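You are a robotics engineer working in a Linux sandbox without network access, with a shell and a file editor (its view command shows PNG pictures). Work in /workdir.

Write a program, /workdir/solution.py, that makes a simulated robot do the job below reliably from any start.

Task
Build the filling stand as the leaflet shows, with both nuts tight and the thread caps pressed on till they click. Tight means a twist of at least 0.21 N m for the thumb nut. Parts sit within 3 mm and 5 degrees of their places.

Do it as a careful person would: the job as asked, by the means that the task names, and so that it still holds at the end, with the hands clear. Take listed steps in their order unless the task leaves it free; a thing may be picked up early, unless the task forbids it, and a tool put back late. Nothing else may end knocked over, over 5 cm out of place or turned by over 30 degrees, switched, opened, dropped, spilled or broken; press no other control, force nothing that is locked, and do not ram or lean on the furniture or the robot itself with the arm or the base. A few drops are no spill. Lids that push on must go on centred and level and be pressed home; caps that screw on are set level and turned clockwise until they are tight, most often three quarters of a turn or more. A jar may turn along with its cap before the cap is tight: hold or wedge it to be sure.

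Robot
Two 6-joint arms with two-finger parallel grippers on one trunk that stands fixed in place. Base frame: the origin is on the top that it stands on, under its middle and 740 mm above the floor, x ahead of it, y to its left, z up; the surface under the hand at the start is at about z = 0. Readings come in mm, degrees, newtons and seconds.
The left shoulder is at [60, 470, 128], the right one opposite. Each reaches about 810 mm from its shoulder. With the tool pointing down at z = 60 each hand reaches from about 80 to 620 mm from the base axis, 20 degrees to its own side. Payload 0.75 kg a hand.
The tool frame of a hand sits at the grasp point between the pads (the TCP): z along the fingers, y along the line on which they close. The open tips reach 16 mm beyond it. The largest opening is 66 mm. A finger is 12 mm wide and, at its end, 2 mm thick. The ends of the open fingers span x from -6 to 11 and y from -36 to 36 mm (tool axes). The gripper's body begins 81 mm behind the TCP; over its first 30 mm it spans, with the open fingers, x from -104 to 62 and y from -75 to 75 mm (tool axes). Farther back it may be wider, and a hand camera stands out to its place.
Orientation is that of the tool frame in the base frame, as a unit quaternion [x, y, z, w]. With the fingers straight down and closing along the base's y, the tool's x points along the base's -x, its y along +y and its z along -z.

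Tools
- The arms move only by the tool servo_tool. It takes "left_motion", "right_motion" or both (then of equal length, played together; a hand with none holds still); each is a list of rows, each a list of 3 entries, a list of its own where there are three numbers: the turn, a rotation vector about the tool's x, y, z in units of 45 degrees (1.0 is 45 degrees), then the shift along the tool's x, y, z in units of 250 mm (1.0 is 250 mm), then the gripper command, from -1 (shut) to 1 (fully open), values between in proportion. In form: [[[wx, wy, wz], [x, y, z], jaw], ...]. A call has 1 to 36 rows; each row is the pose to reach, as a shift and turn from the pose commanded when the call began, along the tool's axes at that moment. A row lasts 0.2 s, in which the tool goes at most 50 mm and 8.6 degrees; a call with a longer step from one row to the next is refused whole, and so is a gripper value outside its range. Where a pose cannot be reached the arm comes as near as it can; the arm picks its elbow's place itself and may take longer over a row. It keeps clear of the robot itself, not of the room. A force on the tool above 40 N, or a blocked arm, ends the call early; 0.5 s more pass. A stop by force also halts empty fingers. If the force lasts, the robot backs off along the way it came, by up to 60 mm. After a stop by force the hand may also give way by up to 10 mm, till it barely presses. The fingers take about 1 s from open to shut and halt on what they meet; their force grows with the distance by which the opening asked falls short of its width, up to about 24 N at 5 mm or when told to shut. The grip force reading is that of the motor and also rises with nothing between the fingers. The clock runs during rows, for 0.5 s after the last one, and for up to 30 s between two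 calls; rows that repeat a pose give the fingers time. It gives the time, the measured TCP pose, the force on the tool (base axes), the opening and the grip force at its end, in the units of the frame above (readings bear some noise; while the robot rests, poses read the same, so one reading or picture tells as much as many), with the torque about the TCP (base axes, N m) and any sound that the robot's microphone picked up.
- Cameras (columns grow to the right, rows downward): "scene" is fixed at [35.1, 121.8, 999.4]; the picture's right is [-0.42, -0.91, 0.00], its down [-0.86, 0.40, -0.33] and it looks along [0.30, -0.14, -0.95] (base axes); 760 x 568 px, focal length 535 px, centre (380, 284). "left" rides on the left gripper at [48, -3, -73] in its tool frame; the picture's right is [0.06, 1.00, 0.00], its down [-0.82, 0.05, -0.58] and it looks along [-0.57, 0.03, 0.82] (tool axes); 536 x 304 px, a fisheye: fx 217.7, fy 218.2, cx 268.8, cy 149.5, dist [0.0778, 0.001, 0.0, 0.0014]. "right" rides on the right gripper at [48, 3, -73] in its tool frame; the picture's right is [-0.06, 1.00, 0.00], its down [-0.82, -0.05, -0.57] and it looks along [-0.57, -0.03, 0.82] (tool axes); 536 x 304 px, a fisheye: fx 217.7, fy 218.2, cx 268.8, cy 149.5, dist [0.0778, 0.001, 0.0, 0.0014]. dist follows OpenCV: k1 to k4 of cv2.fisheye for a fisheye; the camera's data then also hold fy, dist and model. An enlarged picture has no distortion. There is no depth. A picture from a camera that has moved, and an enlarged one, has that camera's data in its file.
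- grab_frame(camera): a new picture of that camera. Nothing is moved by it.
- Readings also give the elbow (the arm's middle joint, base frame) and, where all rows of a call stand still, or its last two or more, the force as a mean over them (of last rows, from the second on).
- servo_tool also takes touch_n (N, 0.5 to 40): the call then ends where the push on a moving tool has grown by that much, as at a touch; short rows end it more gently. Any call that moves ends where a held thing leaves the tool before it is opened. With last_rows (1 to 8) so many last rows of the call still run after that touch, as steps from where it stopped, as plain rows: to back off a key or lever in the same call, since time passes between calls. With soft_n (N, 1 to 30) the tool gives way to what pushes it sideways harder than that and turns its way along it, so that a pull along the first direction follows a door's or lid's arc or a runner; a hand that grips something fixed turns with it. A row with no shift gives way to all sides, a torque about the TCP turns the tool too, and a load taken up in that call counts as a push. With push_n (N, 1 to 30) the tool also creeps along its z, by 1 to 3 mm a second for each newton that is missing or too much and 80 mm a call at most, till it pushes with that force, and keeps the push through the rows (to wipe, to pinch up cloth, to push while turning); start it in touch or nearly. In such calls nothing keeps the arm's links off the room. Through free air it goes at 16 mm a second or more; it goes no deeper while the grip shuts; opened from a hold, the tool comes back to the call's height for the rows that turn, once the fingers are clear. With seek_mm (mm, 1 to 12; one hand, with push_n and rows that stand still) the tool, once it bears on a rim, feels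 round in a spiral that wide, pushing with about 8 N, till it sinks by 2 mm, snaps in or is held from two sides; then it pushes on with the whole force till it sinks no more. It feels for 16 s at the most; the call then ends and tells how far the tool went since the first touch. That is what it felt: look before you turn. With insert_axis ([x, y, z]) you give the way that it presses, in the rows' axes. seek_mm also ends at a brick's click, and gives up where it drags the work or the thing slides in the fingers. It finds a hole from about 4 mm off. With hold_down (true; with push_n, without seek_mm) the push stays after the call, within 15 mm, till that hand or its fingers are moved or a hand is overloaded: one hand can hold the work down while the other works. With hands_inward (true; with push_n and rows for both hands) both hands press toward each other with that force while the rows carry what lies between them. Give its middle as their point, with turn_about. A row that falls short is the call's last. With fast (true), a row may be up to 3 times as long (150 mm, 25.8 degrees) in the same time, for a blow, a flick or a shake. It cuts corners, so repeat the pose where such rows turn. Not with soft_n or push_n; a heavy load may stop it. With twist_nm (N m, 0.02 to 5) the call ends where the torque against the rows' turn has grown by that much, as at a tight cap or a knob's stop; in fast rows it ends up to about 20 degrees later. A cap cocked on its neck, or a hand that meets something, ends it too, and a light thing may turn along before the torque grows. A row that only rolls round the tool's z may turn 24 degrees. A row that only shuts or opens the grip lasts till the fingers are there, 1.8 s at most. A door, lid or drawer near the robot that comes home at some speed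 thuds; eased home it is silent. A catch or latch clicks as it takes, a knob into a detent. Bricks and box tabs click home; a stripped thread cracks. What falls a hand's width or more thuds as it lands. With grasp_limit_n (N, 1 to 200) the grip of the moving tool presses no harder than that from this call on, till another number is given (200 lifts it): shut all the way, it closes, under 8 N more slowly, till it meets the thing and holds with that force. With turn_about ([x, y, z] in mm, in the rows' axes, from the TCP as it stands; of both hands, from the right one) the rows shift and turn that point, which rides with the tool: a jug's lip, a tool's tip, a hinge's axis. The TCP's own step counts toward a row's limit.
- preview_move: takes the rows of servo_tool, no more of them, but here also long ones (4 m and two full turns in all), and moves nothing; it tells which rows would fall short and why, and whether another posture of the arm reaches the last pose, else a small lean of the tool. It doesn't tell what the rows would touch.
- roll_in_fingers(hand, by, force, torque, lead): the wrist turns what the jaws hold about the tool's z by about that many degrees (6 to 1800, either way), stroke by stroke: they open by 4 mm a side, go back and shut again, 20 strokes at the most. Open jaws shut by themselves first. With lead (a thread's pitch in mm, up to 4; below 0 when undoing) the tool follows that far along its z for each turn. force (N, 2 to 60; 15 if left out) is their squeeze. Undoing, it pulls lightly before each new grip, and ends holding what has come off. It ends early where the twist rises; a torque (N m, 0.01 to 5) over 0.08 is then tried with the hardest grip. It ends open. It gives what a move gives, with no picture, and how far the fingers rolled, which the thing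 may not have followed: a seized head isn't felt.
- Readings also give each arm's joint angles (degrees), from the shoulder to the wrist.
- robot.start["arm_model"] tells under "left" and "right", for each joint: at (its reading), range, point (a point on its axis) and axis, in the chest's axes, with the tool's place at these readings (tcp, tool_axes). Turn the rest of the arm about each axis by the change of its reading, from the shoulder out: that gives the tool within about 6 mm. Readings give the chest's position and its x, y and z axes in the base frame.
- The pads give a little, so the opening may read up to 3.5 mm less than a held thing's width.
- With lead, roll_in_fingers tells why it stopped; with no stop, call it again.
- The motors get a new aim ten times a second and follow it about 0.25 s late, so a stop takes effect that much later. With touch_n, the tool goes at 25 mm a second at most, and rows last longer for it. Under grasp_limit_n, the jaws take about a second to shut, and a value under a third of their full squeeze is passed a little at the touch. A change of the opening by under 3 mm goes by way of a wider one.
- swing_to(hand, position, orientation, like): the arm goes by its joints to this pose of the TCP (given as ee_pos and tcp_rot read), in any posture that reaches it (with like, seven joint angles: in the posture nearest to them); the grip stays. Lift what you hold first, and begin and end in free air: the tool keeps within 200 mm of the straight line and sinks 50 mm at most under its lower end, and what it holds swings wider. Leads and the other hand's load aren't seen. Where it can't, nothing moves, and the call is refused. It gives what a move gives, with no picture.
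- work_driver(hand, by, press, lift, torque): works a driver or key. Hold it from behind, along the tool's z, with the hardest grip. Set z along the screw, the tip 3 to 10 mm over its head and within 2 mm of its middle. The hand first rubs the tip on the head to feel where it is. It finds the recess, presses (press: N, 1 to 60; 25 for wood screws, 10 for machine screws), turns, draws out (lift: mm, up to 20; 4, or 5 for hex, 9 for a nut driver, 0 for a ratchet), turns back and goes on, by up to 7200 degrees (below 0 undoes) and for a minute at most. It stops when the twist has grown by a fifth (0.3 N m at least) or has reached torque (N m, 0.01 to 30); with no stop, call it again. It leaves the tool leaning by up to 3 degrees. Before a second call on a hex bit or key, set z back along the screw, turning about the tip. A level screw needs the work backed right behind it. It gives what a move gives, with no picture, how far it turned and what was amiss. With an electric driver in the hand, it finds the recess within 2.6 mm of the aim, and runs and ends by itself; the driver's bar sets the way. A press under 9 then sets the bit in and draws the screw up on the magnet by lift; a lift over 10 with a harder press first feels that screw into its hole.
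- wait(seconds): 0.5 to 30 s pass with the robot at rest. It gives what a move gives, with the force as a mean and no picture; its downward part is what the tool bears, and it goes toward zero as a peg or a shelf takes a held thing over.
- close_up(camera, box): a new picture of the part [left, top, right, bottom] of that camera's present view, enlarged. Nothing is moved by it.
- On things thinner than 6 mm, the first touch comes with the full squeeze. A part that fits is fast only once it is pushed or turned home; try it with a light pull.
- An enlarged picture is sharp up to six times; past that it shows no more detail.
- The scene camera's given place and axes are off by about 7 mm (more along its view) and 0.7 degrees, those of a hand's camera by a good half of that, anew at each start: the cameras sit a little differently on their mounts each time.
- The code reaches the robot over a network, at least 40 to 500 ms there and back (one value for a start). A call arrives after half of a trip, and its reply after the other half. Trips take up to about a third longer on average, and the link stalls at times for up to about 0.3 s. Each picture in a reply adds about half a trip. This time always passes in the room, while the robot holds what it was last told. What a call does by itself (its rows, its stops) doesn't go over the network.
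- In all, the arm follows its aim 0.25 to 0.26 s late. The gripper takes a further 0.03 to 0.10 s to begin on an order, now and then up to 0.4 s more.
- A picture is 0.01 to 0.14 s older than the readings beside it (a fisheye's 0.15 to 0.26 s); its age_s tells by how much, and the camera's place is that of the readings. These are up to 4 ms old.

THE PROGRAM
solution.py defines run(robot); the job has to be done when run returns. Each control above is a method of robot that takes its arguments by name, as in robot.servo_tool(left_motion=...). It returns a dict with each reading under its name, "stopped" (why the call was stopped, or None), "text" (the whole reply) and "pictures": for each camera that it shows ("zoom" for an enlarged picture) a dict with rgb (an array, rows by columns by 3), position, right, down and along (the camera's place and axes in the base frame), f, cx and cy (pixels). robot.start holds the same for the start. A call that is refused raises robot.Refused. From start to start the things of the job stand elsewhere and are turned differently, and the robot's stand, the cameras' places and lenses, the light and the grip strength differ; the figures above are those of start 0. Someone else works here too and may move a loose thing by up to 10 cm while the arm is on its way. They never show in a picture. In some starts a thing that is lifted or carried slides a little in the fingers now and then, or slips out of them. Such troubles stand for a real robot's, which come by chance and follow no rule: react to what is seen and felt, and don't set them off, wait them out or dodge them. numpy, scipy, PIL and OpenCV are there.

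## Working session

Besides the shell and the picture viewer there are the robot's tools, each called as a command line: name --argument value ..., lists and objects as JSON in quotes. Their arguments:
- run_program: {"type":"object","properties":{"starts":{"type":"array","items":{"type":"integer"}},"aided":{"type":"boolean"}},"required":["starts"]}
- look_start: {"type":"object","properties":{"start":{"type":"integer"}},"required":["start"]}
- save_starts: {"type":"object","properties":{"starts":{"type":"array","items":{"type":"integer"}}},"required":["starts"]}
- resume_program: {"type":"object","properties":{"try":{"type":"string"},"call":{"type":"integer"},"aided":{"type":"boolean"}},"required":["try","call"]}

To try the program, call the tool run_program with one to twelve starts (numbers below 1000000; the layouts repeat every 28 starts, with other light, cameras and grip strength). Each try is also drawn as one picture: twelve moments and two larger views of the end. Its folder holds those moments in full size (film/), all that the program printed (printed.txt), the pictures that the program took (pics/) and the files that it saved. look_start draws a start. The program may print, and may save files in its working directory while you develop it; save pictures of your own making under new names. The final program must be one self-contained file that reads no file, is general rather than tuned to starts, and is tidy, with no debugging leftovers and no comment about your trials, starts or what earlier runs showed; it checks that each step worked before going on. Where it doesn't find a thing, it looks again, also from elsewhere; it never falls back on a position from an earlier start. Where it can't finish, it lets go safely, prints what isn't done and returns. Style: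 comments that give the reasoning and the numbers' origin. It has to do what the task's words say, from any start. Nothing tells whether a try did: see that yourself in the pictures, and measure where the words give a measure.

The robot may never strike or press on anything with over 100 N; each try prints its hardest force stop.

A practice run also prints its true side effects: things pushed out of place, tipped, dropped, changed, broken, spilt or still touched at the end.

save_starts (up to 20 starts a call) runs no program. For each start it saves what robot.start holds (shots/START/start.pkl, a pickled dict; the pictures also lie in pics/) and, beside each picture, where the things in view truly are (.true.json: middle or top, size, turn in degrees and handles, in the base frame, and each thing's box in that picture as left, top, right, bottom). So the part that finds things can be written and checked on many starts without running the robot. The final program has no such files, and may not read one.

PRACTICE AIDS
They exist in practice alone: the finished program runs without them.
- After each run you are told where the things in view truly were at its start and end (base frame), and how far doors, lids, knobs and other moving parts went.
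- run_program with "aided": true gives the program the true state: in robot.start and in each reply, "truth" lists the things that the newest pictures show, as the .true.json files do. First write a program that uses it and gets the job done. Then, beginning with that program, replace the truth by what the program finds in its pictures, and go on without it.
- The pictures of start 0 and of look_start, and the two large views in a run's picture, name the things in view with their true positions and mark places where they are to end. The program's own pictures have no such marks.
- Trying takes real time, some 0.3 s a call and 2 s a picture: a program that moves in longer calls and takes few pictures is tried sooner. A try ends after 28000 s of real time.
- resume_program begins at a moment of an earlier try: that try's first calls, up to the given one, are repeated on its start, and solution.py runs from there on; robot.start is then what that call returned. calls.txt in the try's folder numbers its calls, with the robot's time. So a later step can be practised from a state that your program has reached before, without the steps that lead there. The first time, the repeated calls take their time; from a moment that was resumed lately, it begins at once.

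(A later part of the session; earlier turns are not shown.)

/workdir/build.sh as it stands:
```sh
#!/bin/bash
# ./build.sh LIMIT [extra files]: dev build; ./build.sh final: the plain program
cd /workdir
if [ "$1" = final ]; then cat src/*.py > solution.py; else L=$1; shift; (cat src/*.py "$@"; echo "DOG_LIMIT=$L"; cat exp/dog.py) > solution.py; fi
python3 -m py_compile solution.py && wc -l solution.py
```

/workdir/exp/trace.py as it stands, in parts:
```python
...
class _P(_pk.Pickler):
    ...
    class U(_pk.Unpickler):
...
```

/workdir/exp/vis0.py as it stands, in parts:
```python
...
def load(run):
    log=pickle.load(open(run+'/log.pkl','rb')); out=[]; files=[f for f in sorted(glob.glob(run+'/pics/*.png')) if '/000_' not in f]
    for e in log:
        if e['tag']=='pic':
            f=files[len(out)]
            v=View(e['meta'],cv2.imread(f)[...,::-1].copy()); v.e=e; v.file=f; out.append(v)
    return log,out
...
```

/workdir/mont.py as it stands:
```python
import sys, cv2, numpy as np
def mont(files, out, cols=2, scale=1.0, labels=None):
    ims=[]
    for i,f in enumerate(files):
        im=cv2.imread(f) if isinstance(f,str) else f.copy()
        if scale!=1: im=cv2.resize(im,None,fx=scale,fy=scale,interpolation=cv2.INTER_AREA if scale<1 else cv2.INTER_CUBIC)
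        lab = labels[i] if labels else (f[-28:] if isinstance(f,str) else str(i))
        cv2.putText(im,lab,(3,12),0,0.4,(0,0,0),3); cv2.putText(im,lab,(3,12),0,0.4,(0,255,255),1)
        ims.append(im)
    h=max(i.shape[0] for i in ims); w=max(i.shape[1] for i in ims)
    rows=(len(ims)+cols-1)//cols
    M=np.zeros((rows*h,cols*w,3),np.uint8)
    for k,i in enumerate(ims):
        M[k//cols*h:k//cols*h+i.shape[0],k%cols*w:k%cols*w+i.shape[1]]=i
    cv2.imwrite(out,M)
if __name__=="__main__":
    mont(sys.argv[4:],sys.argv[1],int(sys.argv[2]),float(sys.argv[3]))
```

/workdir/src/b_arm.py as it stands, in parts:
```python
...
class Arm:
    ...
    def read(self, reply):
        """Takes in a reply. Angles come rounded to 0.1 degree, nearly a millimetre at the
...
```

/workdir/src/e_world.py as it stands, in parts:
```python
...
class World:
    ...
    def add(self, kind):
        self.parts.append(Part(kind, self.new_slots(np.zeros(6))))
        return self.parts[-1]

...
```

```bash
cd /workdir; cat src/g_plan.py
```

```text
# ------------------------------------------------------------------------------------ planning

PAD = np.array([3.0, 0, 11])        # the middle of a fingertip's pad, in tool axes
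HOVER = 45.0                        # above a grasp: the fingers clear the part, the camera sees it
HIT = 1000.0                        # the cost of a posture that touches something
# The mast in the middle and the arms' feet.
FIXTURES = [Solid(np.vstack([circle(r, 0), circle(r, z)]) + y * Y)
            for y, r, z in ((0, 24, 700), (0, 55, 70), (470, 110, 30), (-470, 110, 30), (470, 70, 170), (-470, 70, 170))]


class Handling:
    """How a kind of part is held and fitted. A grip is the height of the fingertips on the part,
    its width there, and the tool's leans about the line on which the fingers close (degrees).
    `clear` and `entry` are the heights over its seat at which it is free, and meets the rim."""

    def __init__(self, grips, clear, entry, step=15, squeeze=200):
        self.clear, self.entry, self.squeeze = clear, entry, squeeze
        tips, self.widths, leans = np.array([(z, w, lean * DEG) for z, w, leans in grips for lean in leans]).T
        middles = np.outer(tips + 6.5 * abs(np.sin(leans)) + 5 * np.cos(leans), Z)
        self.grips = pose(middles, pointing_down(0.0, leans)) @ pose(-PAD)
        self.spins = pose(R=turn(2, np.arange(0, 360, step) * DEG))


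# Thin walls crack at about 30 N, so bottles and funnels get half of that. A bottle is looked at
# well above its pocket, as the pocket's rim behind it would be taken for its bottom.
HANDLING = {
    "tray": Handling([(5, 59, range(-20, 21, 5))], 24, 22, step=180),
    "rail": Handling([(-3, 40, range(-20, 21, 5))], 38, 38, step=180),
    "bottle": Handling([(139, 26, range(-20, 51, 10)), (92, 49, range(60, 101, 10))], 55, 18, squeeze=15),
    "spacer": Handling([(32, 18, range(-30, 61, 10))], 88, 88),
    "nut": Handling([(6, 28, range(-30, 41, 10))], 22, 22),
    "cap": Handling([(3, 16, range(-30, 41, 10))], 10, 10),
    "funnel": Handling([(60, 56, range(-20, 91, 10))], 31, 10, squeeze=15),
    "strainer": Handling([(8, 11.4, range(-20, 31, 10))], 20, 20),
    "lid": Handling([(13, 14.4, range(-20, 51, 10))], 6.5, 6.5),
}
Seat = collections.namedtuple("Seat", "holder T takers")
Plan = collections.namedtuple("Plan", "cost urgency part arm grip pick_spin seat place_spin")


class Room:
    """What an arm has to keep away from; `alone` if the other arm will be parked by then."""

    def __init__(self, world, arm, but=(), alone=True):
        self.world, self.arm = world, arm
        solids = world.solids([p for p in world.placed() if p not in but and p.holder is not arm])
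        solids += [(pose(), solid) for solid in FIXTURES]
        solids += [solid for other in world.arms if other is not arm and not alone for solid in world.arm_solids(other)]
        self.solids = [(inv(T), solid, carry(T, solid.points).min(0), carry(T, solid.points).max(0)) for T, solid in solids]

    def cost(self, q, width, wanted, load=None):
        """Per posture, a cost that grows as gaps fall under the wanted one. `load` are the
        points of a held part, in tool axes."""
        world, arm = self.world, self.arm
        points, radii = arm_balls(arm, world.true_joints(arm, q), width)
        points = carry(world.foot(arm), points)
        if load is not None:
            points, radii = np.hstack([points, carry(world.tool(arm, q), load)]), np.r_[radii, np.zeros(len(load))]
        flat, sizes = points.reshape(-1, 3), np.tile(radii, len(q))
        gaps, columns, reach = flat[:, 2] - sizes, flat.T.copy(), sizes + wanted
        for back, solid, low, high in self.solids:
            near = np.flatnonzero((columns[1] > low[1] - reach) & (columns[1] < high[1] + reach) & (columns[2] < high[2] + reach))
            near = near[(columns[0, near] > low[0] - reach[near]) & (columns[0, near] < high[0] + reach[near])]
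            if len(near):
                gaps[near] = np.minimum(gaps[near], solid.distance(carry(back, flat[near])) - sizes[near])
        lack, clutter = ((1 - g.reshape(len(q), -1) / wanted).clip(0, 1.5) ** 2 for g in (gaps, world.from_clutter(flat) - sizes))
        return 3 * lack.max(1) + 0.3 * lack.sum(1) + 0.15 * clutter.sum(1) + HIT * (gaps.reshape(len(q), -1).min(1) < 0)


def open_for(width):
    return min(width + 14, WIDEST)


def awkwardness(q):
    """The wrist aims finely only while it is well bent, and a stretched elbow steers badly."""
    cost = (np.maximum(45 - q[..., 4] / DEG, 0) / 15) ** 2 + (np.maximum(36 - q[..., 2] / DEG, 0) / 10) ** 2
    cost += (np.maximum(abs(q[..., 3]) / DEG - 30, 0) / 50) ** 2 + (q[..., 5] / (170 * DEG)) ** 2
    return np.nan_to_num(cost + 3.0 * (np.minimum(q - LOWEST, HIGHEST - q) < 4 * DEG).any(-1))


def climb(arm, q):
    """Postures from q on, each 20 mm higher, as straight up as the arm's reach allows."""
    postures, weights = [q], np.repeat([1, 250.0], 3)
    start = arm.tool(q)
    for height in np.arange(20.0, max(460 - start[2, 3], 70), 20):
        for _ in range(2):
            T, J = arm.tool(q), arm.jacobian(q) * weights
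            miss = np.r_[start[:3, 3] + height * Z - T[:3, 3], to_twist(start @ inv(T))[3:]] * weights
            J[2] *= q[2] > LOWEST[2] + 4 * DEG
            q = np.clip(q + np.linalg.solve(J @ J.T + 200 * np.eye(6), J @ miss), LOWEST, HIGHEST)
        postures.append(q)
    return np.array(postures)


class Grasps:
    """For each grip and spin, what speaks against an arm taking or leaving a part so at pose T.
    Lean and posture count double where the part has to be fitted."""

    def __init__(self, world, arm, part, T, holder, fitting):
        self.handling = handling = HANDLING[part.kind]
        # A funnel's solid is filled, but the fingers do fit into it.
        self.room = Room(world, arm, [part] + [holder] * (part.kind == "strainer"))
        top = max(HOVER, handling.clear + 14) if holder else HOVER
        tools, lifts = T @ handling.spins @ handling.grips[:, None], np.linspace(0, top, 2 + int(top / 40))
        self.q = q = world.posture(arm, raised(tools[:, :, None], lifts))
        able = (abs(np.diff(q, axis=2)) < 35 * DEG).all((2, 3))
        costs = np.full(able.shape, np.inf)
        for width in np.unique(handling.widths):
            some = able & (handling.widths == width)[:, None]
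            if some.any():
                costs[some] = self.room.cost(q[some].reshape(-1, 6), open_for(width), 10.0).reshape(-1, len(lifts)).max(1)
        costs += (awkwardness(q).max(2) + (between(-tools[..., :3, 2], Z) / (25 * DEG)) ** 2) * (1.0 if fitting else 0.5)
        costs += (tools[..., 2, 1] / 0.2) ** 2             # the fingers should close on the level
        self.costs, self.climbed = np.where(costs < HIT, costs, np.inf), set()

    def try_way_out(self, grip, spin):
        """Adds the cost of the way up from there, which takes too long to work out for all.
        Tells whether that was new."""
        if (grip, spin) in self.climbed:
            return False
        self.climbed.add((grip, spin))
        cost = self.room.cost(climb(self.room.arm, self.q[grip, spin, -1]), open_for(self.handling.widths[grip]), 15.0).max()
        self.costs[grip, spin] += cost if cost < HIT else np.inf
        return True


def seat_pose(world, seat):
    return world.where(seat.holder) @ seat.T if seat.holder else seat.T


def takings(world, part):
    return [Grasps(world, arm, part, world.where(part), part.holder, False) for arm in world.arms]


def leavings(world, part, seat):
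    return [Grasps(world, arm, part, seat_pose(world, seat), seat.holder, seat.holder is not None) for arm in world.arms]


def join(part, picks, seat, places):
    """The best plan from the grasps at both ends. The grip is kept, while a part may spin freely.
    Hard seats are urgent, as room gets short; a part that is hard to take may get easier."""
    while True:
        totals = np.array([pick.costs.min(1) + place.costs.min(1) for pick, place in zip(picks, places)])
        side, grip = np.unravel_index(totals.argmin(), totals.shape)
        pick, place = picks[side], places[side]
        spins, cost = (pick.costs[grip].argmin(), place.costs[grip].argmin()), totals.min()
        if np.isinf(cost) or not (pick.try_way_out(grip, spins[0]) | place.try_way_out(grip, spins[1])):
            urgency = 2 * place.costs[grip].min() - cost if cost < RELAY else HIT
            return Plan(cost, urgency, part, pick.room.arm, grip, spins[0], seat, spins[1])


RELAY = 10.0            # from this cost on, a stop on the way is looked for


def free_spots(world, part, near, count):
    """Seats on bare table with room for the hand, those that are nearest to all given points first."""
    spots = grid((100, 481, 20), (-440, 301, 20), (20, 21, 1))
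    solids = world.solids([p for p in world.placed() if p is not part]) + [(pose(), solid) for solid in FIXTURES]
    room = np.min([solid.distance(carry(inv(T), spots)) for T, solid in solids] + [world.from_clutter(spots)], 0) - part.shape.widest[2]
    merit = (room > 25) * (2000 - norm(spots[:, None] - near, axis=2).max(1) + 2 * np.minimum(room, 70))
    return [Seat(None, pose(spots[i] * [1, 1, 0]), [part]) for i in peaks(spots, merit, 55, count)]


def relay(world, direct, others):
    """The direct plan, or the first leg by way of a stop where the other arm or another grip
    takes over. A funnel stands badly on its spout, so it rather stops in another one's hole."""
    part, plans = direct.part, [direct]
    picks, places = takings(world, part), leavings(world, part, direct.seat)
    spots = free_spots(world, part, np.array([arm.shoulder for arm in world.arms]), 8)
    for stop in spots + others * (part.kind == "funnel"):
        there = leavings(world, part, stop)
        first, second = join(part, picks, stop, there), join(part, there, direct.seat, places)
        toll = 20 if part.kind == "funnel" and stop.holder is None else 3
        plans.append(first._replace(cost=first.cost + second.cost + toll))
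    return min(plans, key=lambda plan: plan.cost)


def occupant(world, seat):
    there = [p for p in world.placed() if p.kind == seat.takers[0].kind and p.holder is seat.holder]
    return next((p for p in there if norm((p.T - seat.T)[:2, 3]) < 10), None)


def choose(world, seats):
    """Shares out the parts that are left among the open seats, and plans the most urgent move."""
    parts = [p for p in world.placed() if any(p in seat.takers for seat in seats) and not (p.seated and len(seats[0].takers) > 1)]
    picks = {part: takings(world, part) for part in parts}
    plans = {(part, i): join(part, picks[part], seat, leavings(world, part, seat))
             for part in parts for i, seat in enumerate(seats) if part in seat.takers}
    shares = [[plans[pair] for pair in zip(order, itertools.count()) if pair in plans] for order in itertools.permutations(parts)]
    share = min(shares, key=lambda share: sum(min(plan.cost, 3 * RELAY) - HIT for plan in share))
    for plan in sorted(share, key=lambda plan: -plan.urgency):
        if occupant(world, plan.seat) in (None, plan.part):
            if plan.cost > RELAY and not plan.part.shape.boxes:
                plan = relay(world, plan, [s for s in seats if s is not plan.seat and not occupant(world, s)])
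            if np.isfinite(plan.cost):
                return plan
    raise Trouble(f"no hand finds a way to bring a {parts[0].kind} to its place")


NUT_GRIP = 13.5                     # the pads' middle on a nut; lower down the fingertips would meet the rail


def over_nut(world, arm, nut, lean, rolls):
    """Postures round a nut that differ in the wrist's roll alone."""
    middle = carry(world.where(nut), NUT_GRIP * Z[None])[0]
    outward = np.arctan2(*(middle - arm.shoulder)[1::-1])
    q = world.posture(arm, pose(middle, pointing_down(outward, lean)) @ pose(-PAD * Z))
    return np.c_[np.tile(q[:5], (len(rolls), 1)), rolls]


def plan_strokes(world, nut):
    """The arm, its lean and the first and last roll of a long clockwise stroke. The tool leans
    only as far as the reach demands, since the pads then have to slide up and down on the nut."""
    rolls, options = np.arange(-160, 131, 10) * DEG, []
    for arm, lean in itertools.product(world.arms, np.arange(16) * DEG):
        q = over_nut(world, arm, nut, lean, rolls)
        if np.isfinite(q).all() and q[0, 2] > LOWEST[2] + 4 * DEG:
            runs, count = ndimage.label(Room(world, arm, [nut]).cost(q, open_for(28), 4.0) < 2)
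            for stroke in (rolls[runs == run + 1] for run in range(count)):
                cost = lean / (2 * DEG) + 90 / len(stroke) + max(32 - q[0, 2] / DEG, 0) / 8
                options += [(cost, arm, lean, stroke[0], stroke[-1])] * (len(stroke) > 5)
    if not options:
        raise Trouble("no hand has room to turn the nut")
    return min(options, key=lambda option: option[0])[1:]


def route(world, arm, goal):
    """Joint waypoints to the goal: up, across and down, no higher than it takes to keep 25 mm off."""
    room, load = Room(world, arm, alone=False), arm.load and carry(world.on_holder(arm.load), arm.load.shape.skin)
    cost = lambda q: room.cost(q, max(arm.width, arm.opening), 25.0, load)
    up, down = climb(arm, arm.q), climb(arm, goal)
    up_costs, down_costs = (np.cumsum(np.r_[0, cost(q)[1:] + 0.1]) for q in (up, down))
    best, best_cost = None, HIT
    for i, j in sorted(itertools.product(range(0, len(up), 2), range(0, len(down), 2)), key=lambda ij: up_costs[ij[0]] + down_costs[ij[1]]):
        if up_costs[i] + down_costs[j] >= best_cost:
            break
        # A joint that swings the whole arm moves the hand by up to 10 mm a degree.
        count = 2 + int((abs(up[i] - down[j]) / DEG * [10, 8, 6, 3, 3, 2]).max() / 18)
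        total = up_costs[i] + down_costs[j] + cost(np.linspace(up[i], down[j], count)[1:]).sum()
        if total < best_cost:
            best, best_cost = np.vstack([up[1:i + 1], down[j::-1]]), total
    if best is None:
        raise Trouble(f"the {arm.side} arm finds no free way")
    return best
```

```bash
cd /workdir; cat src/h_hands.py
```

```text
# -------------------------------------------------------------------------------------- skills

SEEN = 0.3                          # the share of its edges that a part shows where it truly is
# How far a part may have slid in the fingers, been pushed on the table, or missed its seat.
SLID, PUSHED, MISSED = spread(3, 4, 6, 3), spread(4, 0, 0, 2), spread(4, 6, 7, 2)
SNUG = spread(0.5, 0.2, 0.1, 0.15)  # the play in a seat
PITCH, RUN_DOWN = 1.25, 7.7         # of a nut's thread; a nut slides freely down to this height
TIGHT = 0.37                        # N m: the 0.21 asked, 0.07 of friction in the reading, and a margin


class Hands:
    """Looking, taking a part, fitting it and making it fast, with checks at every turn."""

    def __init__(self, robot):
        self.robot = robot
        self.arms = [Arm(robot, "right"), Arm(robot, "left")]
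        self.world = World(self.arms, robot.start)
        self.whole = View(robot.start["pictures"]["scene"])

    # Looking.

    def snap(self, arm, box):
        camera = arm.side if arm else "scene"
        return self.world.view(self.robot.close_up(camera=camera, box=[int(v) for v in box])["pictures"]["zoom"], arm)

    def look(self, arm, part):
        """A picture from the hand, some 75 degrees wide, centred on the part's row."""
        camera = self.world.tool(arm) @ self.world.mounts[arm]
        x, y, z = carry(inv(camera) @ self.world.where(part), part.shape.heart[None])[0]
        lens = self.robot.start["pictures"][arm.side]
        row = np.clip(lens["cy"] + lens["f"] * np.arctan2(y, z), 20, 284)
        return self.snap(arm, [118, row - 20, 418, row + 20])

    def overlook(self, points, margin):
        """A picture from the scene camera, enlarged to these points and so many pixels round them."""
        uv, size = self.whole.project(points), self.whole.size
        return self.snap(None, [*np.clip(uv.min(0) - margin, 0, size - 40), *np.clip(uv.max(0) + margin, 40, size)])

    def inspect(self, arm, part, doubt, from_above=False):
        """Fits a part to new pictures, and with it the stand if it is on it or about to be.
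        Tells whether the part showed; a stand that doesn't show where it was is a Trouble."""
        world = self.world
        stand = world.stand() if part.holder else []
        parts = [part] + [p for p in stand if p is not part and not p.shape.clear]
        suspects = {part: doubt, **{base: PUSHED for base in stand[:1]}}
        refit = lambda view: world.refit(view, parts, suspects, SEEN * (np.arange(len(parts)) == 0))
        shares = refit(self.look(arm, part))
        if from_above or not shares[0] >= SEEN:
            shares = np.fmax(shares, refit(self.overlook(carry(world.where(part), part.shape.skin), 25)))
        if np.isfinite(shares[1:]).any() and np.nanmax(shares[1:]) < SEEN:
            stand[0].sure = False
            raise Trouble("the stand is not where it was")
        return shares[0] >= SEEN

    # Moving.

    def expect(self, arm, stopped):
        """After a move: a held part must still fill the fingers, and nothing must have stopped the arm."""
        part = arm.load
        if part and arm.width < arm.held - 4:
            arm.load = part.holder = part.T = None
            raise Trouble(f"the {part.kind} has slipped out of the fingers")
        if stopped:
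            raise Trouble(f"the {arm.side} arm was stopped: {stopped}")

    def move(self, arm, path, step=36.0):
        if not np.isfinite(path).all():
            raise Trouble(f"that is out of the {arm.side} arm's reach")
        self.expect(arm, arm.follow(path, step))

    def drive(self, arm, T):
        goal = self.world.posture(arm, T)
        self.move(arm, route(self.world, arm, goal) if np.isfinite(goal).all() else goal)

    def park(self, arm):
        """Ahead of its own foot, the arm is out of the other one's way and of the scene camera's."""
        T = pose([230, 530 * arm.out, 330], pointing_down(10 * DEG * arm.out))
        if norm((self.world.tool(arm) - T)[:3, 3]) > 30:
            self.drive(arm, T)

    def travel(self, arm, T):
        for other in self.arms:
            if other is not arm:
                self.park(other)
        self.drive(arm, T)

    def slide(self, arm, T, step=12.0):
        """Moves the tool in a straight line."""
        here = self.world.tool(arm)
        twist = to_twist(inv(here) @ T)
        shares = np.linspace(0, 1, 2 + int(norm(twist[:3]) / 20))[1:]
        self.move(arm, self.world.posture(arm, here @ from_twist(np.outer(shares, twist))), step)

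    def lift(self, arm, height, step=16.0):
        self.move(arm, climb(arm, arm.q)[1:1 + int(np.ceil(height / 20))], step=step)

    def settle(self, arm, point, target, within, heights, heading=None):
        """Brings a point of the tool over a target: within so many mm, between two heights.
        Shoulder and elbow stick and then jump by millimetres, so the wrist does the fine work.
        If the heights leave a gap, the point will sink on the arc that the shoulder alone gives.
        `heading` is a direction on the tool and the one it is to have; it counts at 100 mm."""
        for tries in range(16):
            T, J = self.world.tool(arm), arm.jacobian(self.world.true_joints(arm, arm.q), point)
            miss, change = target - carry(T, point[None])[0], np.zeros(6)
            rise = 0.0 if heights[0] < -miss[2] < heights[1] else miss[2] + np.mean(heights)
            miss -= J[1, :3] / J[1, 2] * (miss[2] if heights[0] > 0 else rise)
            miss[2] = np.cross(T[:3, :3] @ heading[0], heading[1])[2] if heading else 0
            if not rise and norm(miss * [1, 1, 100]) < within * (1 + tries / 10):
                return
            # A straight wrist can't steer both ways; then the swivel, and at last the elbow, helps.
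            pair = next((p for p in ([3, 4], [0, 4]) if norm(J[p, :2], -2) > 90), [0, 2])
            joints = pair + [5] * bool(heading)
            change[1] = rise / J[1, 2]
            change[joints] = np.linalg.lstsq(J[joints][:, [0, 1, 5][:len(joints)]].T, miss[:len(joints)], rcond=None)[0]
            self.expect(arm, arm.nudge(change.clip(-1.5 * DEG, 1.5 * DEG)))

    def sink(self, arm, point, height, pushes=4):
        """Lowers a point of the tool to a height by the shoulder alone. Where it lands on something,
        each further push is about 2 N harder, from some 4 N on. Gives what is left of the way."""
        left = lambda: carry(self.world.tool(arm), point[None])[0, 2] - height
        idle, lever = 0, -arm.jacobian(arm.q, point)[1, 2]
        arm.aim_big_joints_at_rest()
        while left() > 0 and idle < pushes and not (arm.load and arm.load.fast):
            before, shoulder = left(), arm.q[1]
            self.expect(arm, arm.nudge(np.eye(6)[1] * (min(before, 2) + idle + 0.5) / lever, free=False))
            idle = idle + 1 if min(before - left(), (arm.q[1] - shoulder) * lever) < 0.3 else 0
            if arm.load and arm.load.kind == "cap" and arm.heard and ("snap" in arm.heard or "click" in arm.heard):
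                arm.load.fast = True
        return left()

    # Handling.

    def pick(self, plan):
        world, arm, part, handling = self.world, plan.arm, plan.part, HANDLING[plan.part.kind]
        grip, width = handling.grips[plan.grip], handling.widths[plan.grip]
        grasp = lambda: world.where(part) @ handling.spins[plan.pick_spin] @ grip
        arm.opening = open_for(width)
        self.travel(arm, raised(grasp(), HOVER))
        world.unsettle(part, spread(1, 0, 0))
        if not self.inspect(arm, part, PUSHED):
            part.sure = False
            raise Trouble(f"the {part.kind} is not where it was")
        self.slide(arm, raised(grasp(), 1.5))
        self.settle(arm, PAD, carry(grasp(), PAD[None])[0], 1.0, (-2, 2))
        held = inv(world.tool(arm)) @ grasp() @ inv(grip)
        self.expect(arm, arm.grip(0, grasp_limit_n=handling.squeeze))
        # The pads give by up to 3.5 mm.
        if not -4.5 < arm.width - width < 2:
            met, part.sure = arm.width, False
            arm.grip(open_for(width))
            raise Trouble(f"the fingers met {met:.0f} mm instead of the {part.kind}")
        # The fingers centre it between them; along them it stays where it was.
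        pads = carry(grip, PAD[None])
        held[1, 3] -= carry(held, pads)[0, 1]
        height = max(HOVER, handling.clear + 14) if part.holder else HOVER
        world.put(part, held, np.array([1, 0.4, 0.8, 0.7 * DEG, 1.5 * DEG, 0.7 * DEG * bool(part.shape.boxes)]), arm, pads[0])
        arm.load, arm.held, part.seated = part, arm.width, False
        self.lift(arm, height)

    def place(self, plan):
        """Fits the held part into its seat and lets go; it is let go only when it is down."""
        world, arm, part, seat, handling = self.world, plan.arm, plan.part, plan.seat, HANDLING[plan.part.kind]
        clear, entry = (handling.clear, handling.entry) if seat.holder else (10, 0)
        seated = lambda: seat_pose(world, seat) @ handling.spins[plan.place_spin]
        over = lambda height: seated() @ pose(height * Z) @ inv(world.on_holder(part))
        self.travel(arm, over(clear + 14))
        for attempt in range(4):
            if seat.holder and seat.holder.kind == "funnel":
                world.unsettle(seat.holder, spread(0.7, 0, 0.4))            # it has play in the rail
            if not self.inspect(arm, part, SLID, from_above=attempt > 0 or bool(part.shape.boxes)):
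                raise Trouble(f"the {part.kind} doesn't show in the fingers")
            nose, floor = world.on_holder(part)[:3, 3], seated()[2, 3]
            heading = (world.on_holder(part)[:3, 0], seated()[:3, 0]) if part.shape.boxes else None
            self.slide(arm, over(entry + 6))
            self.settle(arm, nose, carry(seated(), entry * Z[None])[0], 0.4, (2, 7), heading)
            self.sink(arm, nose, floor + max(entry - (7 if part.kind == "nut" else 4), 0.5))
            entered = lambda: world.where(part)[2, 3] < floor + max(entry - 2.8, 2)
            if not entered() and attempt > 1 and seat.holder and seat.holder.kind != "funnel":
                arm.send([arm.aim] * 2, push_n=4, seek_mm=4, insert_axis=(-world.tool(arm)[2, :3]).tolist())
                self.expect(arm, None)
            if entered() and part.kind == "nut":
                # It slides down by its own weight; pushed on, it would tip in the fingertips and jam.
                return self.release(plan)
            if entered():
                if world.where(part)[2, 3] > floor + 8:
                    self.slide(arm, over(3.0), step=8.0)
                # A cap is pushed on until it snaps, which takes about 10 N.
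                left = self.sink(arm, nose, floor - 2, 8) - 2 if part.kind == "cap" else self.sink(arm, nose, floor + 0.3)
                # If it is well in and stops short, it has slid in the fingers or binds, and drops home when let go.
                if part.fast or left < (2.5 if part.kind == "cap" else max(2.5, min(entry / 2, 12))):
                    return self.release(plan)
            self.slide(arm, over(clear + 14))
            world.unsettle(part, SLID / 4)
            world.unsettle(world.stand()[0], PUSHED / 4)
        raise Trouble(f"the {part.kind} does not go in")

    def release(self, plan):
        """Opens the fingers, draws back, and looks whether the part sits as the task asks."""
        world, arm, part, seat = self.world, plan.arm, plan.part, plan.seat
        arm.load, above = None, (inv(seat_pose(world, seat)) @ world.where(part))[2, 3]
        doubt = spread(0.7, 0.5, 0.6, 0.3 * bool(part.shape.boxes)) if seat.holder else STANDING
        world.put(part, seat.T, doubt, seat.holder)
        part.sure = False
        self.expect(arm, arm.grip(open_for(HANDLING[part.kind].widths[plan.grip])))
        self.lift(arm, HOVER)
        part.sure = self.inspect(arm, part, MISSED, from_above=bool(part.shape.boxes))
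        if not part.sure and above > 5:
            world.put(part, raised(seat.T, above), doubt, seat.holder)
            part.sure = self.inspect(arm, part, MISSED)
        off = inv(seat.T) @ world.on_holder(part)
        if part.kind == "nut":                   # anywhere on its stud will do, as turning takes it down
            part.seated = bool(seat.holder) and norm(off[:2, 3]) < 3
        else:
            part.seated = bool(seat.holder) and norm(off[:3, 3]) < 3 and between(off[:3, 2], Z) < 4 * DEG
            if part.seated and part.kind != "funnel":    # the seat holds it more exactly than the picture tells
                world.put(part, seat.T, SNUG, seat.holder)

    def tighten(self, nut, home):
        """Runs a nut down to its seat at height `home` under a light grip, until the twist rises."""
        world = self.world
        arm, lean, first, last = plan_strokes(world, nut)
        start = lambda: over_nut(world, arm, nut, lean, [first])[0]
        middle = lambda: carry(world.where(nut), NUT_GRIP * Z[None])[0]
        arm.opening = open_for(28)
        # At full stretch the hand can rise only on the shoulder's arc.
        self.travel(arm, world.tool(arm, start() - 2.5 * DEG * np.eye(6)[1]))
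        for _ in range(int(1.5 * RUN_DOWN / PITCH * 360 * DEG / (last - first)) + 5):
            world.unsettle(nut, spread(0, 1.5, 0))
            if not self.inspect(arm, nut, MISSED):
                nut.sure = False
                raise Trouble("the nut is not on its stud")
            height = world.on_holder(nut)[2, 3] - home
            window = (-2.5 - np.clip(height - 1, 0, 3), 2.5)
            if norm(carry(world.tool(arm), PAD[None] * Z)[0] - middle()) > 10:
                self.move(arm, [start()], 12.0)
            self.settle(arm, PAD * Z, middle(), 0.7, window)
            self.expect(arm, arm.grip(0, grasp_limit_n=12))
            # Until the thread has caught, the hand presses down; then it just follows more easily.
            if arm.width > 22 and arm.roll(last, 8 * DEG, 1.2 if height > RUN_DOWN - 1 else 0.5, twist_nm=0.08):
                nut.fast = arm.width > 22 and height < 3.5 and self.wrench(arm)
            LOG('   stroke from %.1f to %.0f twist %.2f w %.1f lean %.0f' % (height, arm.q[5] / DEG, arm.twist, arm.width, lean / DEG), carry(inv(world.where(nut)) @ world.tool(arm), PAD[None] * Z)[0].round(1))
            arm.opening = open_for(28)
            self.expect(arm, arm.roll(arm.q[5], DEG))
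            if nut.fast:
                world.put(nut, pose(nut.T[:3, 3] * [1, 1, 0] + home * Z), SNUG, nut.holder)
                return self.lift(arm, HOVER)
            self.settle(arm, PAD * Z, middle(), 2.5, (window[0], 6))
            self.expect(arm, arm.roll(first, 20 * DEG))
        raise Trouble("the nut does not get tight")

    def wrench(self, arm):
        """With a firm grip, turns on by small steps until the nut bears the twist. That grows by
        0.02 N m a degree; if it doesn't, the nut isn't down yet."""
        arm.grip(0, grasp_limit_n=200)
        twists = []
        while len(twists) < 18 and arm.q[5] < HIGHEST[5] - 2 * DEG and not arm.send([arm.aim + np.eye(6)[5] * 2 * DEG] * 2):
            twists.append(arm.twist)
            LOG('   wrench %.2f aim-q %.2f q %.1f' % (arm.twist, (arm.aim[5] - arm.q[5]) / DEG, arm.q[5] / DEG))
            if len(twists) > 1 and np.mean(twists[-2:]) > TIGHT:
                return True
            if len(twists) > 5 and np.mean(twists[-3:]) < TIGHT / 3:
                return False
        # A weak grip may slip a little below that mark.
        return len(twists) > 5 and np.mean(twists[-5:]) > TIGHT - 0.06
```

```bash
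cd /workdir; cat src/i_job.py; cat exp/trace.py exp/dog.py exp/off.py; cat tmp/t9.py
```

```text
# ----------------------------------------------------------------------------------------- job

FLAT = ("base", "tray", "rail")
# Where the hands look from: x, y, z of the TCP, then heading, lean and roll. Each spot of the
# table shows from three sides or more, and the fingers pass over the finished stand.
LOOKOUTS = {
    "right": [(230, -300, 330, 35, 10, 0), (340, -230, 320, 125, 0, 0), (290, -110, 310, 70, 25, 0),
              (300, -220, 360, 20, 5, -20), (340, -270, 320, -50, 0, 0), (400, -400, 320, 10, 10, 0),
              (210, -400, 320, -60, 0, 0), (200, -240, 310, 165, 0, 0)],
    "left": [(340, 220, 320, -20, 5, 0), (420, 230, 320, 0, 15, 0), (290, 110, 310, -70, 20, 0),
             (230, 140, 350, -25, 10, -15), (210, 210, 320, -150, 0, 0)]}
MOVED = spread(45, 0, 0, 9)         # by someone else
NUT_HOME = SHOULDER + 50 + 8        # on the post's shoulder stand the spacer and the rail


class Job:
    """Finds the things and goes through the leaflet's steps."""

    def __init__(self, robot):
        self.robot, self.hands = robot, Hands(robot)
        self.world, self.arms = self.hands.world, self.hands.arms
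        self.base, self.tray, self.rail, self.leaflet = map(self.world.add, (*FLAT, "leaflet"))
        for kind, (count, *_) in LOOSE.items():
            for _ in range(count):
                self.world.add(kind)
        self.hues, self.surveys, self.plan = None, 0, None

    def all(self, kind):
        return [part for part in self.world.parts if part.kind == kind]

    def pictures(self):
        """The table from the scene camera, whole and in six tiles, and from the free hands.
        Every survey looks from somewhat other places than the one before."""
        hands = self.hands
        for arm in self.arms:
            hands.park(arm)
        scene = [self.world.view(self.robot.grab_frame(camera="scene")["pictures"]["scene"])]
        for x, y in itertools.product((190, 510), (-410, -115, 180)):
            scene.append(hands.overlook(np.array(list(itertools.product((x - 150, x + 150), (y - 140, y + 140), (0, 60)))), 0))
        close, aside = [], np.sin(2.0 * self.surveys)
        for arm in self.arms:
            for x, y, z, heading, lean, roll in () if arm.load else LOOKOUTS[arm.side]:
                with contextlib.suppress(Trouble):
                    arm.opening = WIDEST
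                    hands.travel(arm, pose([x - 30 * abs(aside), y, z], pointing_down((heading + 20 * aside) * DEG, lean * DEG, roll * DEG)))
                    close.append(hands.snap(arm, [110, 0, 426, 130]))
        self.surveys += 1
        return scene, close

    def recheck(self, views, parts):
        """Loses the parts that no longer show where they were; gives those that had been seated."""
        seated = []
        for part in parts:
            if part.T is not None and not isinstance(part.holder, Arm) and not (part.holder and part.sure):
                T, holder, part.T = self.world.on_holder(part), part.holder, None
                doubt = MISSED / 2 if holder else FALLEN if T[2, 2] < 0.9 else STANDING + spread(0, 0, 0, 1) * bool(part.shape.boxes)
                if not try_pose(self.world, views, part, T, doubt, holder) and part.seated:
                    seated.append((part, T, holder))
            part.sure = True
        return seated

    def calibrate(self, scene, close):
        """Base, tray and rail have long sharp edges. Fitting them in all pictures tells the errors
        of the cameras and arms. Pictures that show most go first, and misfits get further turns."""
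        world = self.world
        flat = [part for part in world.placed() if part.kind in FLAT and not isinstance(part.holder, Arm)]
        views = pending = scene + sorted(close, key=lambda view: -sum(map(len, world.edges(view, flat, world.x))))
        for _ in range(3):
            pending = [view for view in pending if (world.fit(view, flat, 0.4) < 0.4).any()]
        if self.surveys == 1:
            world.P *= 4            # the first fits were made about a poor guess, so they count for less
            for view in views:
                world.fit(view, flat, 0.4)

    def survey(self):
        """Looks at the whole table: checks what is known, and searches for what isn't."""
        world, (scene, close) = self.world, self.pictures()
        views = scene[1:] + close
        flat = [self.base, self.tray, self.rail]
        were = {part: world.where(part)[:2, 3] for part in flat if part in world.placed()}
        built = self.tray.holder is self.base
        for doubt in (MOVED / 3, MOVED) * built:
            world.refit(scene[0], [part for part in world.stand() if not part.shape.clear], {self.base: doubt}, 0)
        seated = self.recheck(scene, flat[built:])
        self.base.sure = True
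        for part in flat:
            if part.T is None:
                # A thing that was seen before has been moved by 100 mm at the most.
                region = were[part][:, None] + [-130, 130] if part in were else ((180, 620), (-320, 100))
                T = find_flat(world, scene[:1], part.kind, region, 24 if self.surveys == 1 else 90)
                if T is not None:
                    world.put(part, T, spread(10, 0.5 if part is self.rail else 0.1, 0.05, 2))
                    part.seated = False
        if self.base.T is None:
            raise Trouble("the base is not to be seen")
        self.calibrate(scene, close)
        if self.leaflet.T is None:
            T = find_flat(world, scene[:1] + close[:3], "leaflet", self.base.T[:2, 3:] + [[180, 330], [-140, 140]], 24)
            if T is not None:
                world.put(self.leaflet, T, spread(3, 1, 1, 1))
                world.fit(scene[0], [self.leaflet])
        seated += self.recheck(views, [part for part in world.parts if part.kind in LOOSE])
        for kind in LOOSE:
            find_loose(world, views, kind)
        # A part that was felt to be down in its seat, and is nowhere else, is merely hidden there.
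        for part, T, holder in seated:
            part.seated = part.T is None
            if part.seated:
                world.put(part, T, MISSED / 4, holder)
        if self.hues is None and self.leaflet.T is not None:
            self.hues = colours_on_leaflet(world, views, self.leaflet)
        world.clutter = Clutter(world, views)

    def by_colour(self, kind):
        """Funnels or lids in the order of the leaflet's colours, from left to right."""
        parts = sorted(self.all(kind), key=lambda part: part.hue)
        return [parts[rank] for rank in np.argsort(np.argsort(self.hues))]

    def seats(self, kind):
        """Where the parts of a step go. The heights are those at which the parts come to rest."""
        at = lambda x, z: pose([x, 0, z])
        if kind in ("funnel", "lid"):
            holders = [self.rail] * 3 if kind == "funnel" else self.by_colour("funnel")
            places = [at(x, -23) for x in POCKETS] if kind == "funnel" else [at(0, 71.5)] * 3
            return [Seat(holder, T, [part]) for holder, T, part in zip(holders, places, self.by_colour(kind))]
        places = {"tray": [(self.base, at(0, PLATE))], "bottle": [(self.tray, at(x, 4)) for x in POCKETS],
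                  "spacer": [(self.base, at(x, SHOULDER)) for x in POSTS], "rail": [(self.base, at(0, SHOULDER + 50))],
                  "nut": [(self.base, at(x, NUT_HOME + RUN_DOWN)) for x in POSTS],
                  "cap": [(self.base, at(x, STUD_TOP - 10)) for x in POSTS],
                  "strainer": [(funnel, at(0, 58)) for funnel in self.all("funnel")]}[kind]
        return [Seat(holder, T, self.all(kind)) for holder, T in places]

    def advance(self, kind):
        """Does the next thing that this step needs; tells whether the step is complete."""
        world, hands = self.world, self.hands
        needed = [self.base, self.leaflet] + self.all(kind)
        if not all(part.sure for part in world.parts) or any(part.T is None for part in needed) or (kind == "funnel" and not self.hues):
            self.survey()
            return False
        if self.plan and self.plan.arm.load:
            # What would not go in gets one more go, then is set down to be taken anew.
            plan, self.plan = self.plan, self.set_down(self.plan)
            hands.place(plan)
            return False
        for nut in self.all("nut"):
            if nut.seated and not nut.fast:
                hands.tighten(nut, NUT_HOME)
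                return False
        done = lambda part, seat: part in seat.takers and part.seated and (part.fast or kind != "cap")
        seats = [seat for seat in self.seats(kind) if not done(occupant(world, seat), seat)]
        if seats:
            self.plan = choose(world, seats)
            hands.pick(self.plan)
            hands.place(self.plan)
        return not seats

    def set_down(self, plan):
        """The plan with the nearest free spot of the table for a seat."""
        for spot in free_spots(self.world, plan.part, self.world.where(plan.part)[None, :3, 3], 12):
            costs = Grasps(self.world, plan.arm, plan.part, spot.T, None, False).costs[plan.grip]
            if costs.min() < 2 * RELAY and not plan.part.shape.boxes:
                return plan._replace(seat=spot, place_spin=costs.argmin())
        return plan

    def draw_back(self):
        """After a trouble, any hand that is low goes straight up."""
        for arm in self.arms:
            with contextlib.suppress(Trouble):
                if not arm.load and arm.opening < 1:
                    arm.grip(min(arm.width + 14, WIDEST))
                if self.world.tool(arm)[2, 3] < 290:
                    self.hands.lift(arm, min(310 - self.world.tool(arm)[2, 3], 60 if self.surveys else 200))

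    def step(self, kind):
        for _ in range(20):
            try:
                if self.advance(kind):
                    return True
            except Trouble as trouble:
                print(f"{kind}: {trouble}")
                self.draw_back()
        return False

    def build(self):
        steps = ["tray", "bottle", "spacer", "rail", "nut", "cap", "funnel", "strainer", "lid"]
        for arm in self.arms:
            arm.regain_aim()
        self.draw_back()
        while steps and self.step(steps[0]):
            steps.pop(0)
        for arm in self.arms:
            with contextlib.suppress(Trouble):
                self.hands.park(arm)
        print("Not done: " + ", ".join(steps) if steps else "The filling stand is built.")


def run(robot):
    Job(robot).build()


# ---- development only: traces and saved states ----
import os as _os, pickle as _pk, time as _tm, sys as _sys, traceback as _tb, marshal as _ms, types as _ty
np.set_printoptions(precision=2, suppress=True, linewidth=200)
_LOG = open('trace.txt', 'w')
def LOG(*a):
    print('%4d' % COUNT[0], *a, file=_LOG, flush=True)
def overlay(W, v, parts, tag):
    im = cv2.cvtColor(np.uint8(np.clip(cv2.cvtColor(v.lab, cv2.COLOR_Lab2RGB), 0, 1) * 255), cv2.COLOR_RGB2BGR)
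    for i, (p, e) in enumerate(zip(parts, W.edges(v, parts, W.x))):
        for u in v.project(carry(W.where(p), e[:, :3])):
            cv2.circle(im, tuple(np.round(u * 8).astype(int).tolist()), 5, (255, 0, 255) if i == 0 else (0, 255, 255), -1, cv2.LINE_AA, 3)
    cv2.imwrite('ov_%04d_%s.jpg' % (COUNT[0], tag), im)
def tw(T):
    t = to_twist(T); return np.r_[t[:3], t[3:] / DEG]
def rel(s, P):
    d = (s.world.where(P.part) - seat_pose(s.world, P.seat))[:3, 3]; y = unit(s.world.tool(P.arm)[:3, 1] * [1, 1, 0])
    return np.array([d @ np.cross(Z, y), d @ y, d[2]]).round(1)
def wrap(cls, name):
    def deco(g):
        f = getattr(cls, name); setattr(cls, name, lambda s, *a, **k: g(f, s, *a, **k))
    return deco
@wrap(World, 'refit')
def _(f, s, view, parts, suspects, least):
    _os.makedirs('fits', exist_ok=True)
    if _JOB[0]:
        with open('fits/%04d.pkl' % COUNT[0], 'wb') as o:
            keep = s.clutter, s.P, view.lab, view.field, _JOB[0].hands.whole.lab; s.clutter = view.lab = view.field = None; s.P = np.float32(s.P)
            _P(o).dump((s, view, parts, suspects, least)); s.clutter, s.P, view.lab, view.field, _ = keep
    before = [s.on_holder(p) for p in parts[:2]]; r = f(s, view, parts, suspects, least)
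    LOG('   fit', parts[0].kind, 'held' if isinstance(parts[0].holder, Arm) else 'seated' if parts[0].holder else 'loose', 'hand' if view.arm else 'scene',
        ' '.join('%s%.0f' % (p.kind[0], 100 * x) for p, x in zip(parts, r) if x == x), 'moved', *[tw(inv(b) @ s.on_holder(p)).round(1) for b, p in zip(before, parts) if p is parts[0] or norm((b - s.on_holder(p))[:3, 3]) > 1])
    overlay(s, view, parts, parts[0].kind + ('' if view.arm else '_scene'))
    return r
@wrap(Hands, 'settle')
def _(f, s, arm, point, target, *a, **k):
    n = COUNT[0]; m = lambda: carry(s.world.tool(arm), point[None])[0] - target
    b = m(); f(s, arm, point, target, *a, **k); LOG('   settle', b.round(1), '->', m().round(1), COUNT[0] - n)
@wrap(Hands, 'sink')
def _(f, s, arm, point, height, *a):
    n = COUNT[0]; m = lambda: carry(s.world.tool(arm), point[None])[0] - height * Z
    b = m(); r = f(s, arm, point, height, *a); P = s.plan
    LOG('   sink %.1f -> %.1f' % (b[2], r), 'rel', rel(s, P), COUNT[0] - n); return r
@wrap(Arm, 'read')
def _(f, s, reply):
    f(s, reply)
    if reply is not s.robot.start and (reply.get('stopped') or reply.get('heard')): LOG('   !!', reply.get('stopped'), reply.get('heard'), 'w', s.width)
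@wrap(Arm, 'grip')
def _(f, s, w, **k):
    r = f(s, w, **k)
    if not w: LOG('   grip', s.width)
    return r
@wrap(Hands, 'pick')
def _(f, s, P):
    g = HANDLING[P.part.kind].grips[P.grip]
    LOG('PICK', P.part.kind, s.world.where(P.part)[:3, 3].round(), P.arm.side, 'cost %.1f lean %.0f' % (P.cost, between(-g[:3, 2], Z) / DEG), 'to', seat_pose(s.world, P.seat)[:3, 3].round()); return f(s, P)
@wrap(Hands, 'place')
def _(f, s, P):
    s.plan = P; f(s, P); LOG('PLACED', P.part.kind, 'seated', P.part.seated, 'sure', P.part.sure, 'fast', P.part.fast, tw(inv(P.seat.T) @ s.world.on_holder(P.part)).round(1))
@wrap(Job, 'survey')
def _(f, s):
    t = _tm.process_time(); old = {p: s.world.where(p) for p in s.world.placed()}; f(s); new = s.world.placed()
    LOG('SURVEY', len(new), 'missing', [p.kind for p in s.world.parts if p not in new], 'cpu %.0f' % (_tm.process_time() - t), np.round(np.array(s.hues or 0) / DEG),
        [(p.kind, tw(s.world.where(p)).round().tolist()) for p in new if old and (p not in old or norm((old[p] - s.world.where(p))[:3, 3]) > 4)])
class _P(_pk.Pickler):
    def persistent_id(s, o):
        if o is _JOB[0].robot: return 'robot'
        if isinstance(o, Shape): return 'shape ' + [k for k, v in SHAPES.items() if v is o][0]
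        if isinstance(o, type) and o.__name__ in ('Arm', 'World', 'Part', 'Hands', 'Job', 'View', 'Errors', 'Seat', 'Plan', 'Clutter'): return 'class ' + o.__name__
    def reducer_override(s, o):
        if type(o).__name__ in ('Errors', 'Seat', 'Plan'): return type(o), tuple(o)
        if type(o).__name__ in ('Arm', 'World', 'Part', 'Hands', 'Job', 'View', 'Clutter'): return object.__new__, (type(o),), o.__dict__
        return NotImplemented
def load_job(path, robot):
    class U(_pk.Unpickler):
        def persistent_load(s, i):
            return robot if i == 'robot' else SHAPES[i[6:]] if i.startswith('shape') else globals()[i[6:]]
    return U(open(path, 'rb')).load()
_JOB = [None]
@wrap(Job, 'advance')
def _(f, s, kind):
    _JOB[0] = s; _os.makedirs('states', exist_ok=True); whole = s.hands.whole; whole.lab = whole.field = None
    try:
        with open('states/%04d_%s.pkl' % (COUNT[0], kind), 'wb') as o: _P(o).dump(s)
    except Exception as e: LOG('no dump', repr(e))
    try:
        return f(s, kind)
    except Trouble as e:
        LOG('TROUBLE', e); raise


# ---- development only: bounds the real time of a try and logs every call ----
import signal as _signal, time as _time, pickle as _pickle
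class _Late(BaseException):
    pass
def _slim(r):
    r = dict(r)
    r['pictures'] = {k: {a: b for a, b in v.items() if a != 'rgb'} for k, v in (r.get('pictures') or {}).items()}
    return r
class _Guard:
    def __init__(self, robot, limit):
        self.__dict__.update(inner=robot, end=_time.time() + limit, start=robot.start, Refused=robot.Refused, out=open('calls.pkl', 'wb'))
        _pickle.dump(('start', {}, _slim(robot.start), _time.time()), self.out)
    def __getattr__(self, name):
        f = getattr(self.inner, name)
        def call(**k):
            if _time.time() > self.end:
                raise _Late('real-time limit of the development build')
            _signal.alarm(600)
            COUNT[0] += 1
            try:
                r = f(**k)
            except self.Refused as e:
                _pickle.dump((name, k, str(e), _time.time()), self.out); self.out.flush()
                raise
            _pickle.dump((name, k, _slim(r), _time.time()), self.out); self.out.flush()
            return r
        return call
COUNT = [0]
_run = run
def run(robot):
    def late(*a):
        raise _Late('no progress for 600 s')
    _signal.signal(_signal.SIGALRM, late)
    _signal.alarm(600)
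    t0 = _time.time()
    try:
        _run(_Guard(robot, DOG_LIMIT))
    except _Late as e:
        print('WATCHDOG', e)
    finally:
        _signal.alarm(0)
        import resource
        print('real %.0f s, cpu %.0f s, %d calls, %d MB' % (_time.time() - t0, _time.process_time(), COUNT[0], resource.getrusage(0).ru_maxrss / 1000))
# offline helpers: loads the library and the logged calls of a try
import sys,glob,pickle,json,time,os
sys.path.insert(0,'/workdir')
for _f in sorted(glob.glob('/workdir/src/*.py')): exec(compile(open(_f).read(),_f,'exec'))
from mont import mont
np.set_printoptions(precision=2,suppress=True,linewidth=190)
def calls(run):
    out=[]; f=open(run+'/calls.pkl','rb')
    while True:
        try: out.append(pickle.load(f))
        except Exception: break
    files=sorted([p for p in glob.glob(run+'/pics/*.png') if '/000_' not in p],key=lambda p:int(os.path.basename(p).split('_')[0])); i=0
    for n,k,r,t in out:
        if isinstance(r,dict):
            for cam,p in r['pictures'].items():
                if n=='start': p['file']=f'{run}/pics/000_{cam}.png'
                else: p['file']=files[i] if i<len(files) else None; i+=1
    return out
def rgb(p): return cv2.imread(p['file'])[...,::-1].copy()
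class Fake:
    class Refused(Exception): pass
    def __init__(s,st): s.start=st
def survey(run,limit=None):
    """World and views of a logged try; nothing fitted yet"""
    C=calls(run); robot=Fake(C[0][2]); arms=[Arm(robot,s) for s in('right','left')]; W=World(arms,robot.start); V=[]
    for n,k,r,t in C[1:]:
        if not isinstance(r,dict): continue
        if 'time' in r and not r['pictures']:
            for a in arms: a.read(r)
        for p in r['pictures'].values():
            if 'dist' in p and p.get('model')=='fisheye': continue
            arm={'right':arms[0],'left':arms[1]}.get(k['camera']); p=dict(p,rgb=rgb(p)); v=W.view(p,arm); v.file=p['file']; V.append(v)
            if limit and len(V)>=limit: return C,W,V
    return C,W,V
def draw(W,v,parts=None,s=1.5,fingers=False):
    im=cv2.resize(cv2.imread(v.file),None,fx=s,fy=s,interpolation=cv2.INTER_CUBIC); parts=parts or W.parts; T=v.T
    E=W.edges(v,parts,W.x); T2=v.T; v.T=T
    dot=lambda u,c: cv2.circle(im,tuple(np.round(((u+.5)*s-.5)*8).astype(int).tolist()),5,c,-1,cv2.LINE_AA,3)
    for p,e in zip(parts,E):
        for u in v.project(carry(W.where(p),e[:,:3])): dot(u,(255,0,255))
    if fingers and v.arm:
        for sd in(1,-1):
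            F=FINGER*[1,sd,1]+[0,sd*v.width/2,0]; uv=v.project(carry(W.tool(v.arm,v.q),F[:12]))
            cv2.polylines(im,[cv2.convexHull(((uv+.5)*s).astype(np.int32))],True,(0,255,255))
    return im
def truth(run):
    return calls(run)[0][2].get('truth')
def calibrated(run):
    C,W,V=survey(run,20); tr={t['name']:t for t in truth(run)}
    P=[W.add(k,pose([*tr[n]['centre'][:2],z],turn(2,tr[n]['yaw']*DEG)),spread(2,dz,.05,1)) for k,n,z,dz in(('base','stand base',0,.1),('tray','drip tray',0,.1),('rail','funnel rail',14,.5))]
    out=[[W.fit(v,P) for v in V] for rep in range(2)]
    return C,W,V,np.array(out)
def ortho(V,z=0,s=1.,xs=(-50,780),ys=(-620,620)):
    y,x=np.meshgrid(np.arange(ys[1],ys[0],-1/s),np.arange(xs[1],xs[0],-1/s)); Q=np.stack([x,y,0*x+z],-1); L=[]
    for v in V:
        uv=v.project(Q); a=sample(v.lab,uv); a[~v.inside(uv)]=np.nan; L.append(a)
    return L
def restore(W,f):
    x,P,parts=pickle.load(open(f,'rb'))
    for k,T,h in parts: p=W.add(k); p.T=T; p.hue=h or None
    W.x,W.P=x,P
import pickle as _pk
def load_job(path, robot):
    class U(_pk.Unpickler):
        def persistent_load(s, i):
            return robot if i == 'robot' else SHAPES[i[6:]] if i.startswith('shape') else globals()[i[6:]]
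    return U(open(path, 'rb')).load()
def view_at(J,C,i):
    for n,k,r,t in C[i::-1]:
        if isinstance(r,dict) and 'right_ee_pos' in r:
            for a in J.arms: a.read(r)
            break
    p=C[i][2]['pictures']['zoom']; arm={'right':J.arms[0],'left':J.arms[1]}.get(C[i][1]['camera']); v=J.world.view(dict(p,rgb=rgb(p)),arm); v.file=p['file']; return v
exec(open('/workdir/exp/off.py').read())
_tp=try_pose
def try_pose(W,V,p,T,d,h=None):
    r=_tp(W,V,p,T,d,h)
    if not r or T[2,2]<.9: LOG.append('%s%s%s(%.0f,%.0f)'%('+' if r else '-',p.kind[:3],'~'*int(T[2,2]<.9),*carry(T,Z[None]*p.shape.height/2)[0,:2]))
    return r
for s in sys.argv[1:]:
  run='runs/008_start'+s; C,W,V=survey(run,20); restore(W,f'tmp/cal{s}.pkl'); t0=time.process_time(); LOG=[]
  T=find_flat(W,V[:1]+V[7:10],'leaflet',np.add.outer(W.parts[2].T[:2,3]+[70,0],[0,0])+[[-60,60],[-120,120]]); L=W.add('leaflet'); W.put(L,T,spread(3,1,1,1)); W.fit(V[0],[L])
  for kind in LOOSE:
    for i in range(LOOSE[kind][0]): W.add(kind)
    find_loose(W,V[1:],kind)
  print(s,len(W.placed()),LOG,'t%.0f'%(time.process_time()-t0),np.array([p.hue for p in W.parts if p.hue])/DEG,np.array(colours_on_leaflet(W,V[1:],L) or 0)/DEG)
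  pickle.dump((W.x,W.P,[(p.kind,p.T,p.hue) for p in W.parts]),open(f'tmp/w{s}.pkl','wb'))
```

```bash
cd /workdir; export OMP_NUM_THREADS=1; python3 - <<'E'
s=open('exp/off.py').read()
s=s.replace("p=W.add(k); p.T=T; p.hue=h or None","p=W.add(k); p.T=T; p.hue=h or None; p.pivot=np.zeros(3)")
s=s.replace("""    return U(open(path, 'rb')).load()
def view_at""","""    J=U(open(path, 'rb')).load()
    for p in (J[0] if isinstance(J,tuple) else J.world).parts:
        if getattr(p,'pivot',None) is None: p.pivot=np.zeros(3)
    return J
def view_at""")
open('exp/off.py','w').write(s)
E
./build.sh 2600 exp/trace.py; (timeout 280 python3 tmp/t9.py 0 1 2 3 4 6 > tmp/o1.txt 2>&1 &  timeout 280 python3 tmp/t9.py 7 8 11 12 15 18 > tmp/o2.txt 2>&1; wait); cat tmp/o1.txt tmp/o2.txt
```

```text
1867 solution.py
Traceback (most recent call last):
  File "/workdir/tmp/t9.py", line 9, in <module>
    T=find_flat(W,V[:1]+V[7:10],'leaflet',np.add.outer(W.parts[2].T[:2,3]+[70,0],[0,0])+[[-60,60],[-120,120]]); L=W.add('leaflet'); W.put(L,T,spread(3,1,1,1)); W.fit(V[0],[L])
TypeError: find_flat() missing 1 required positional argument: 'askew'
Traceback (most recent call last):
  File "/workdir/tmp/t9.py", line 9, in <module>
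    T=find_flat(W,V[:1]+V[7:10],'leaflet',np.add.outer(W.parts[2].T[:2,3]+[70,0],[0,0])+[[-60,60],[-120,120]]); L=W.add('leaflet'); W.put(L,T,spread(3,1,1,1)); W.fit(V[0],[L])
TypeError: find_flat() missing 1 required positional argument: 'askew'
```

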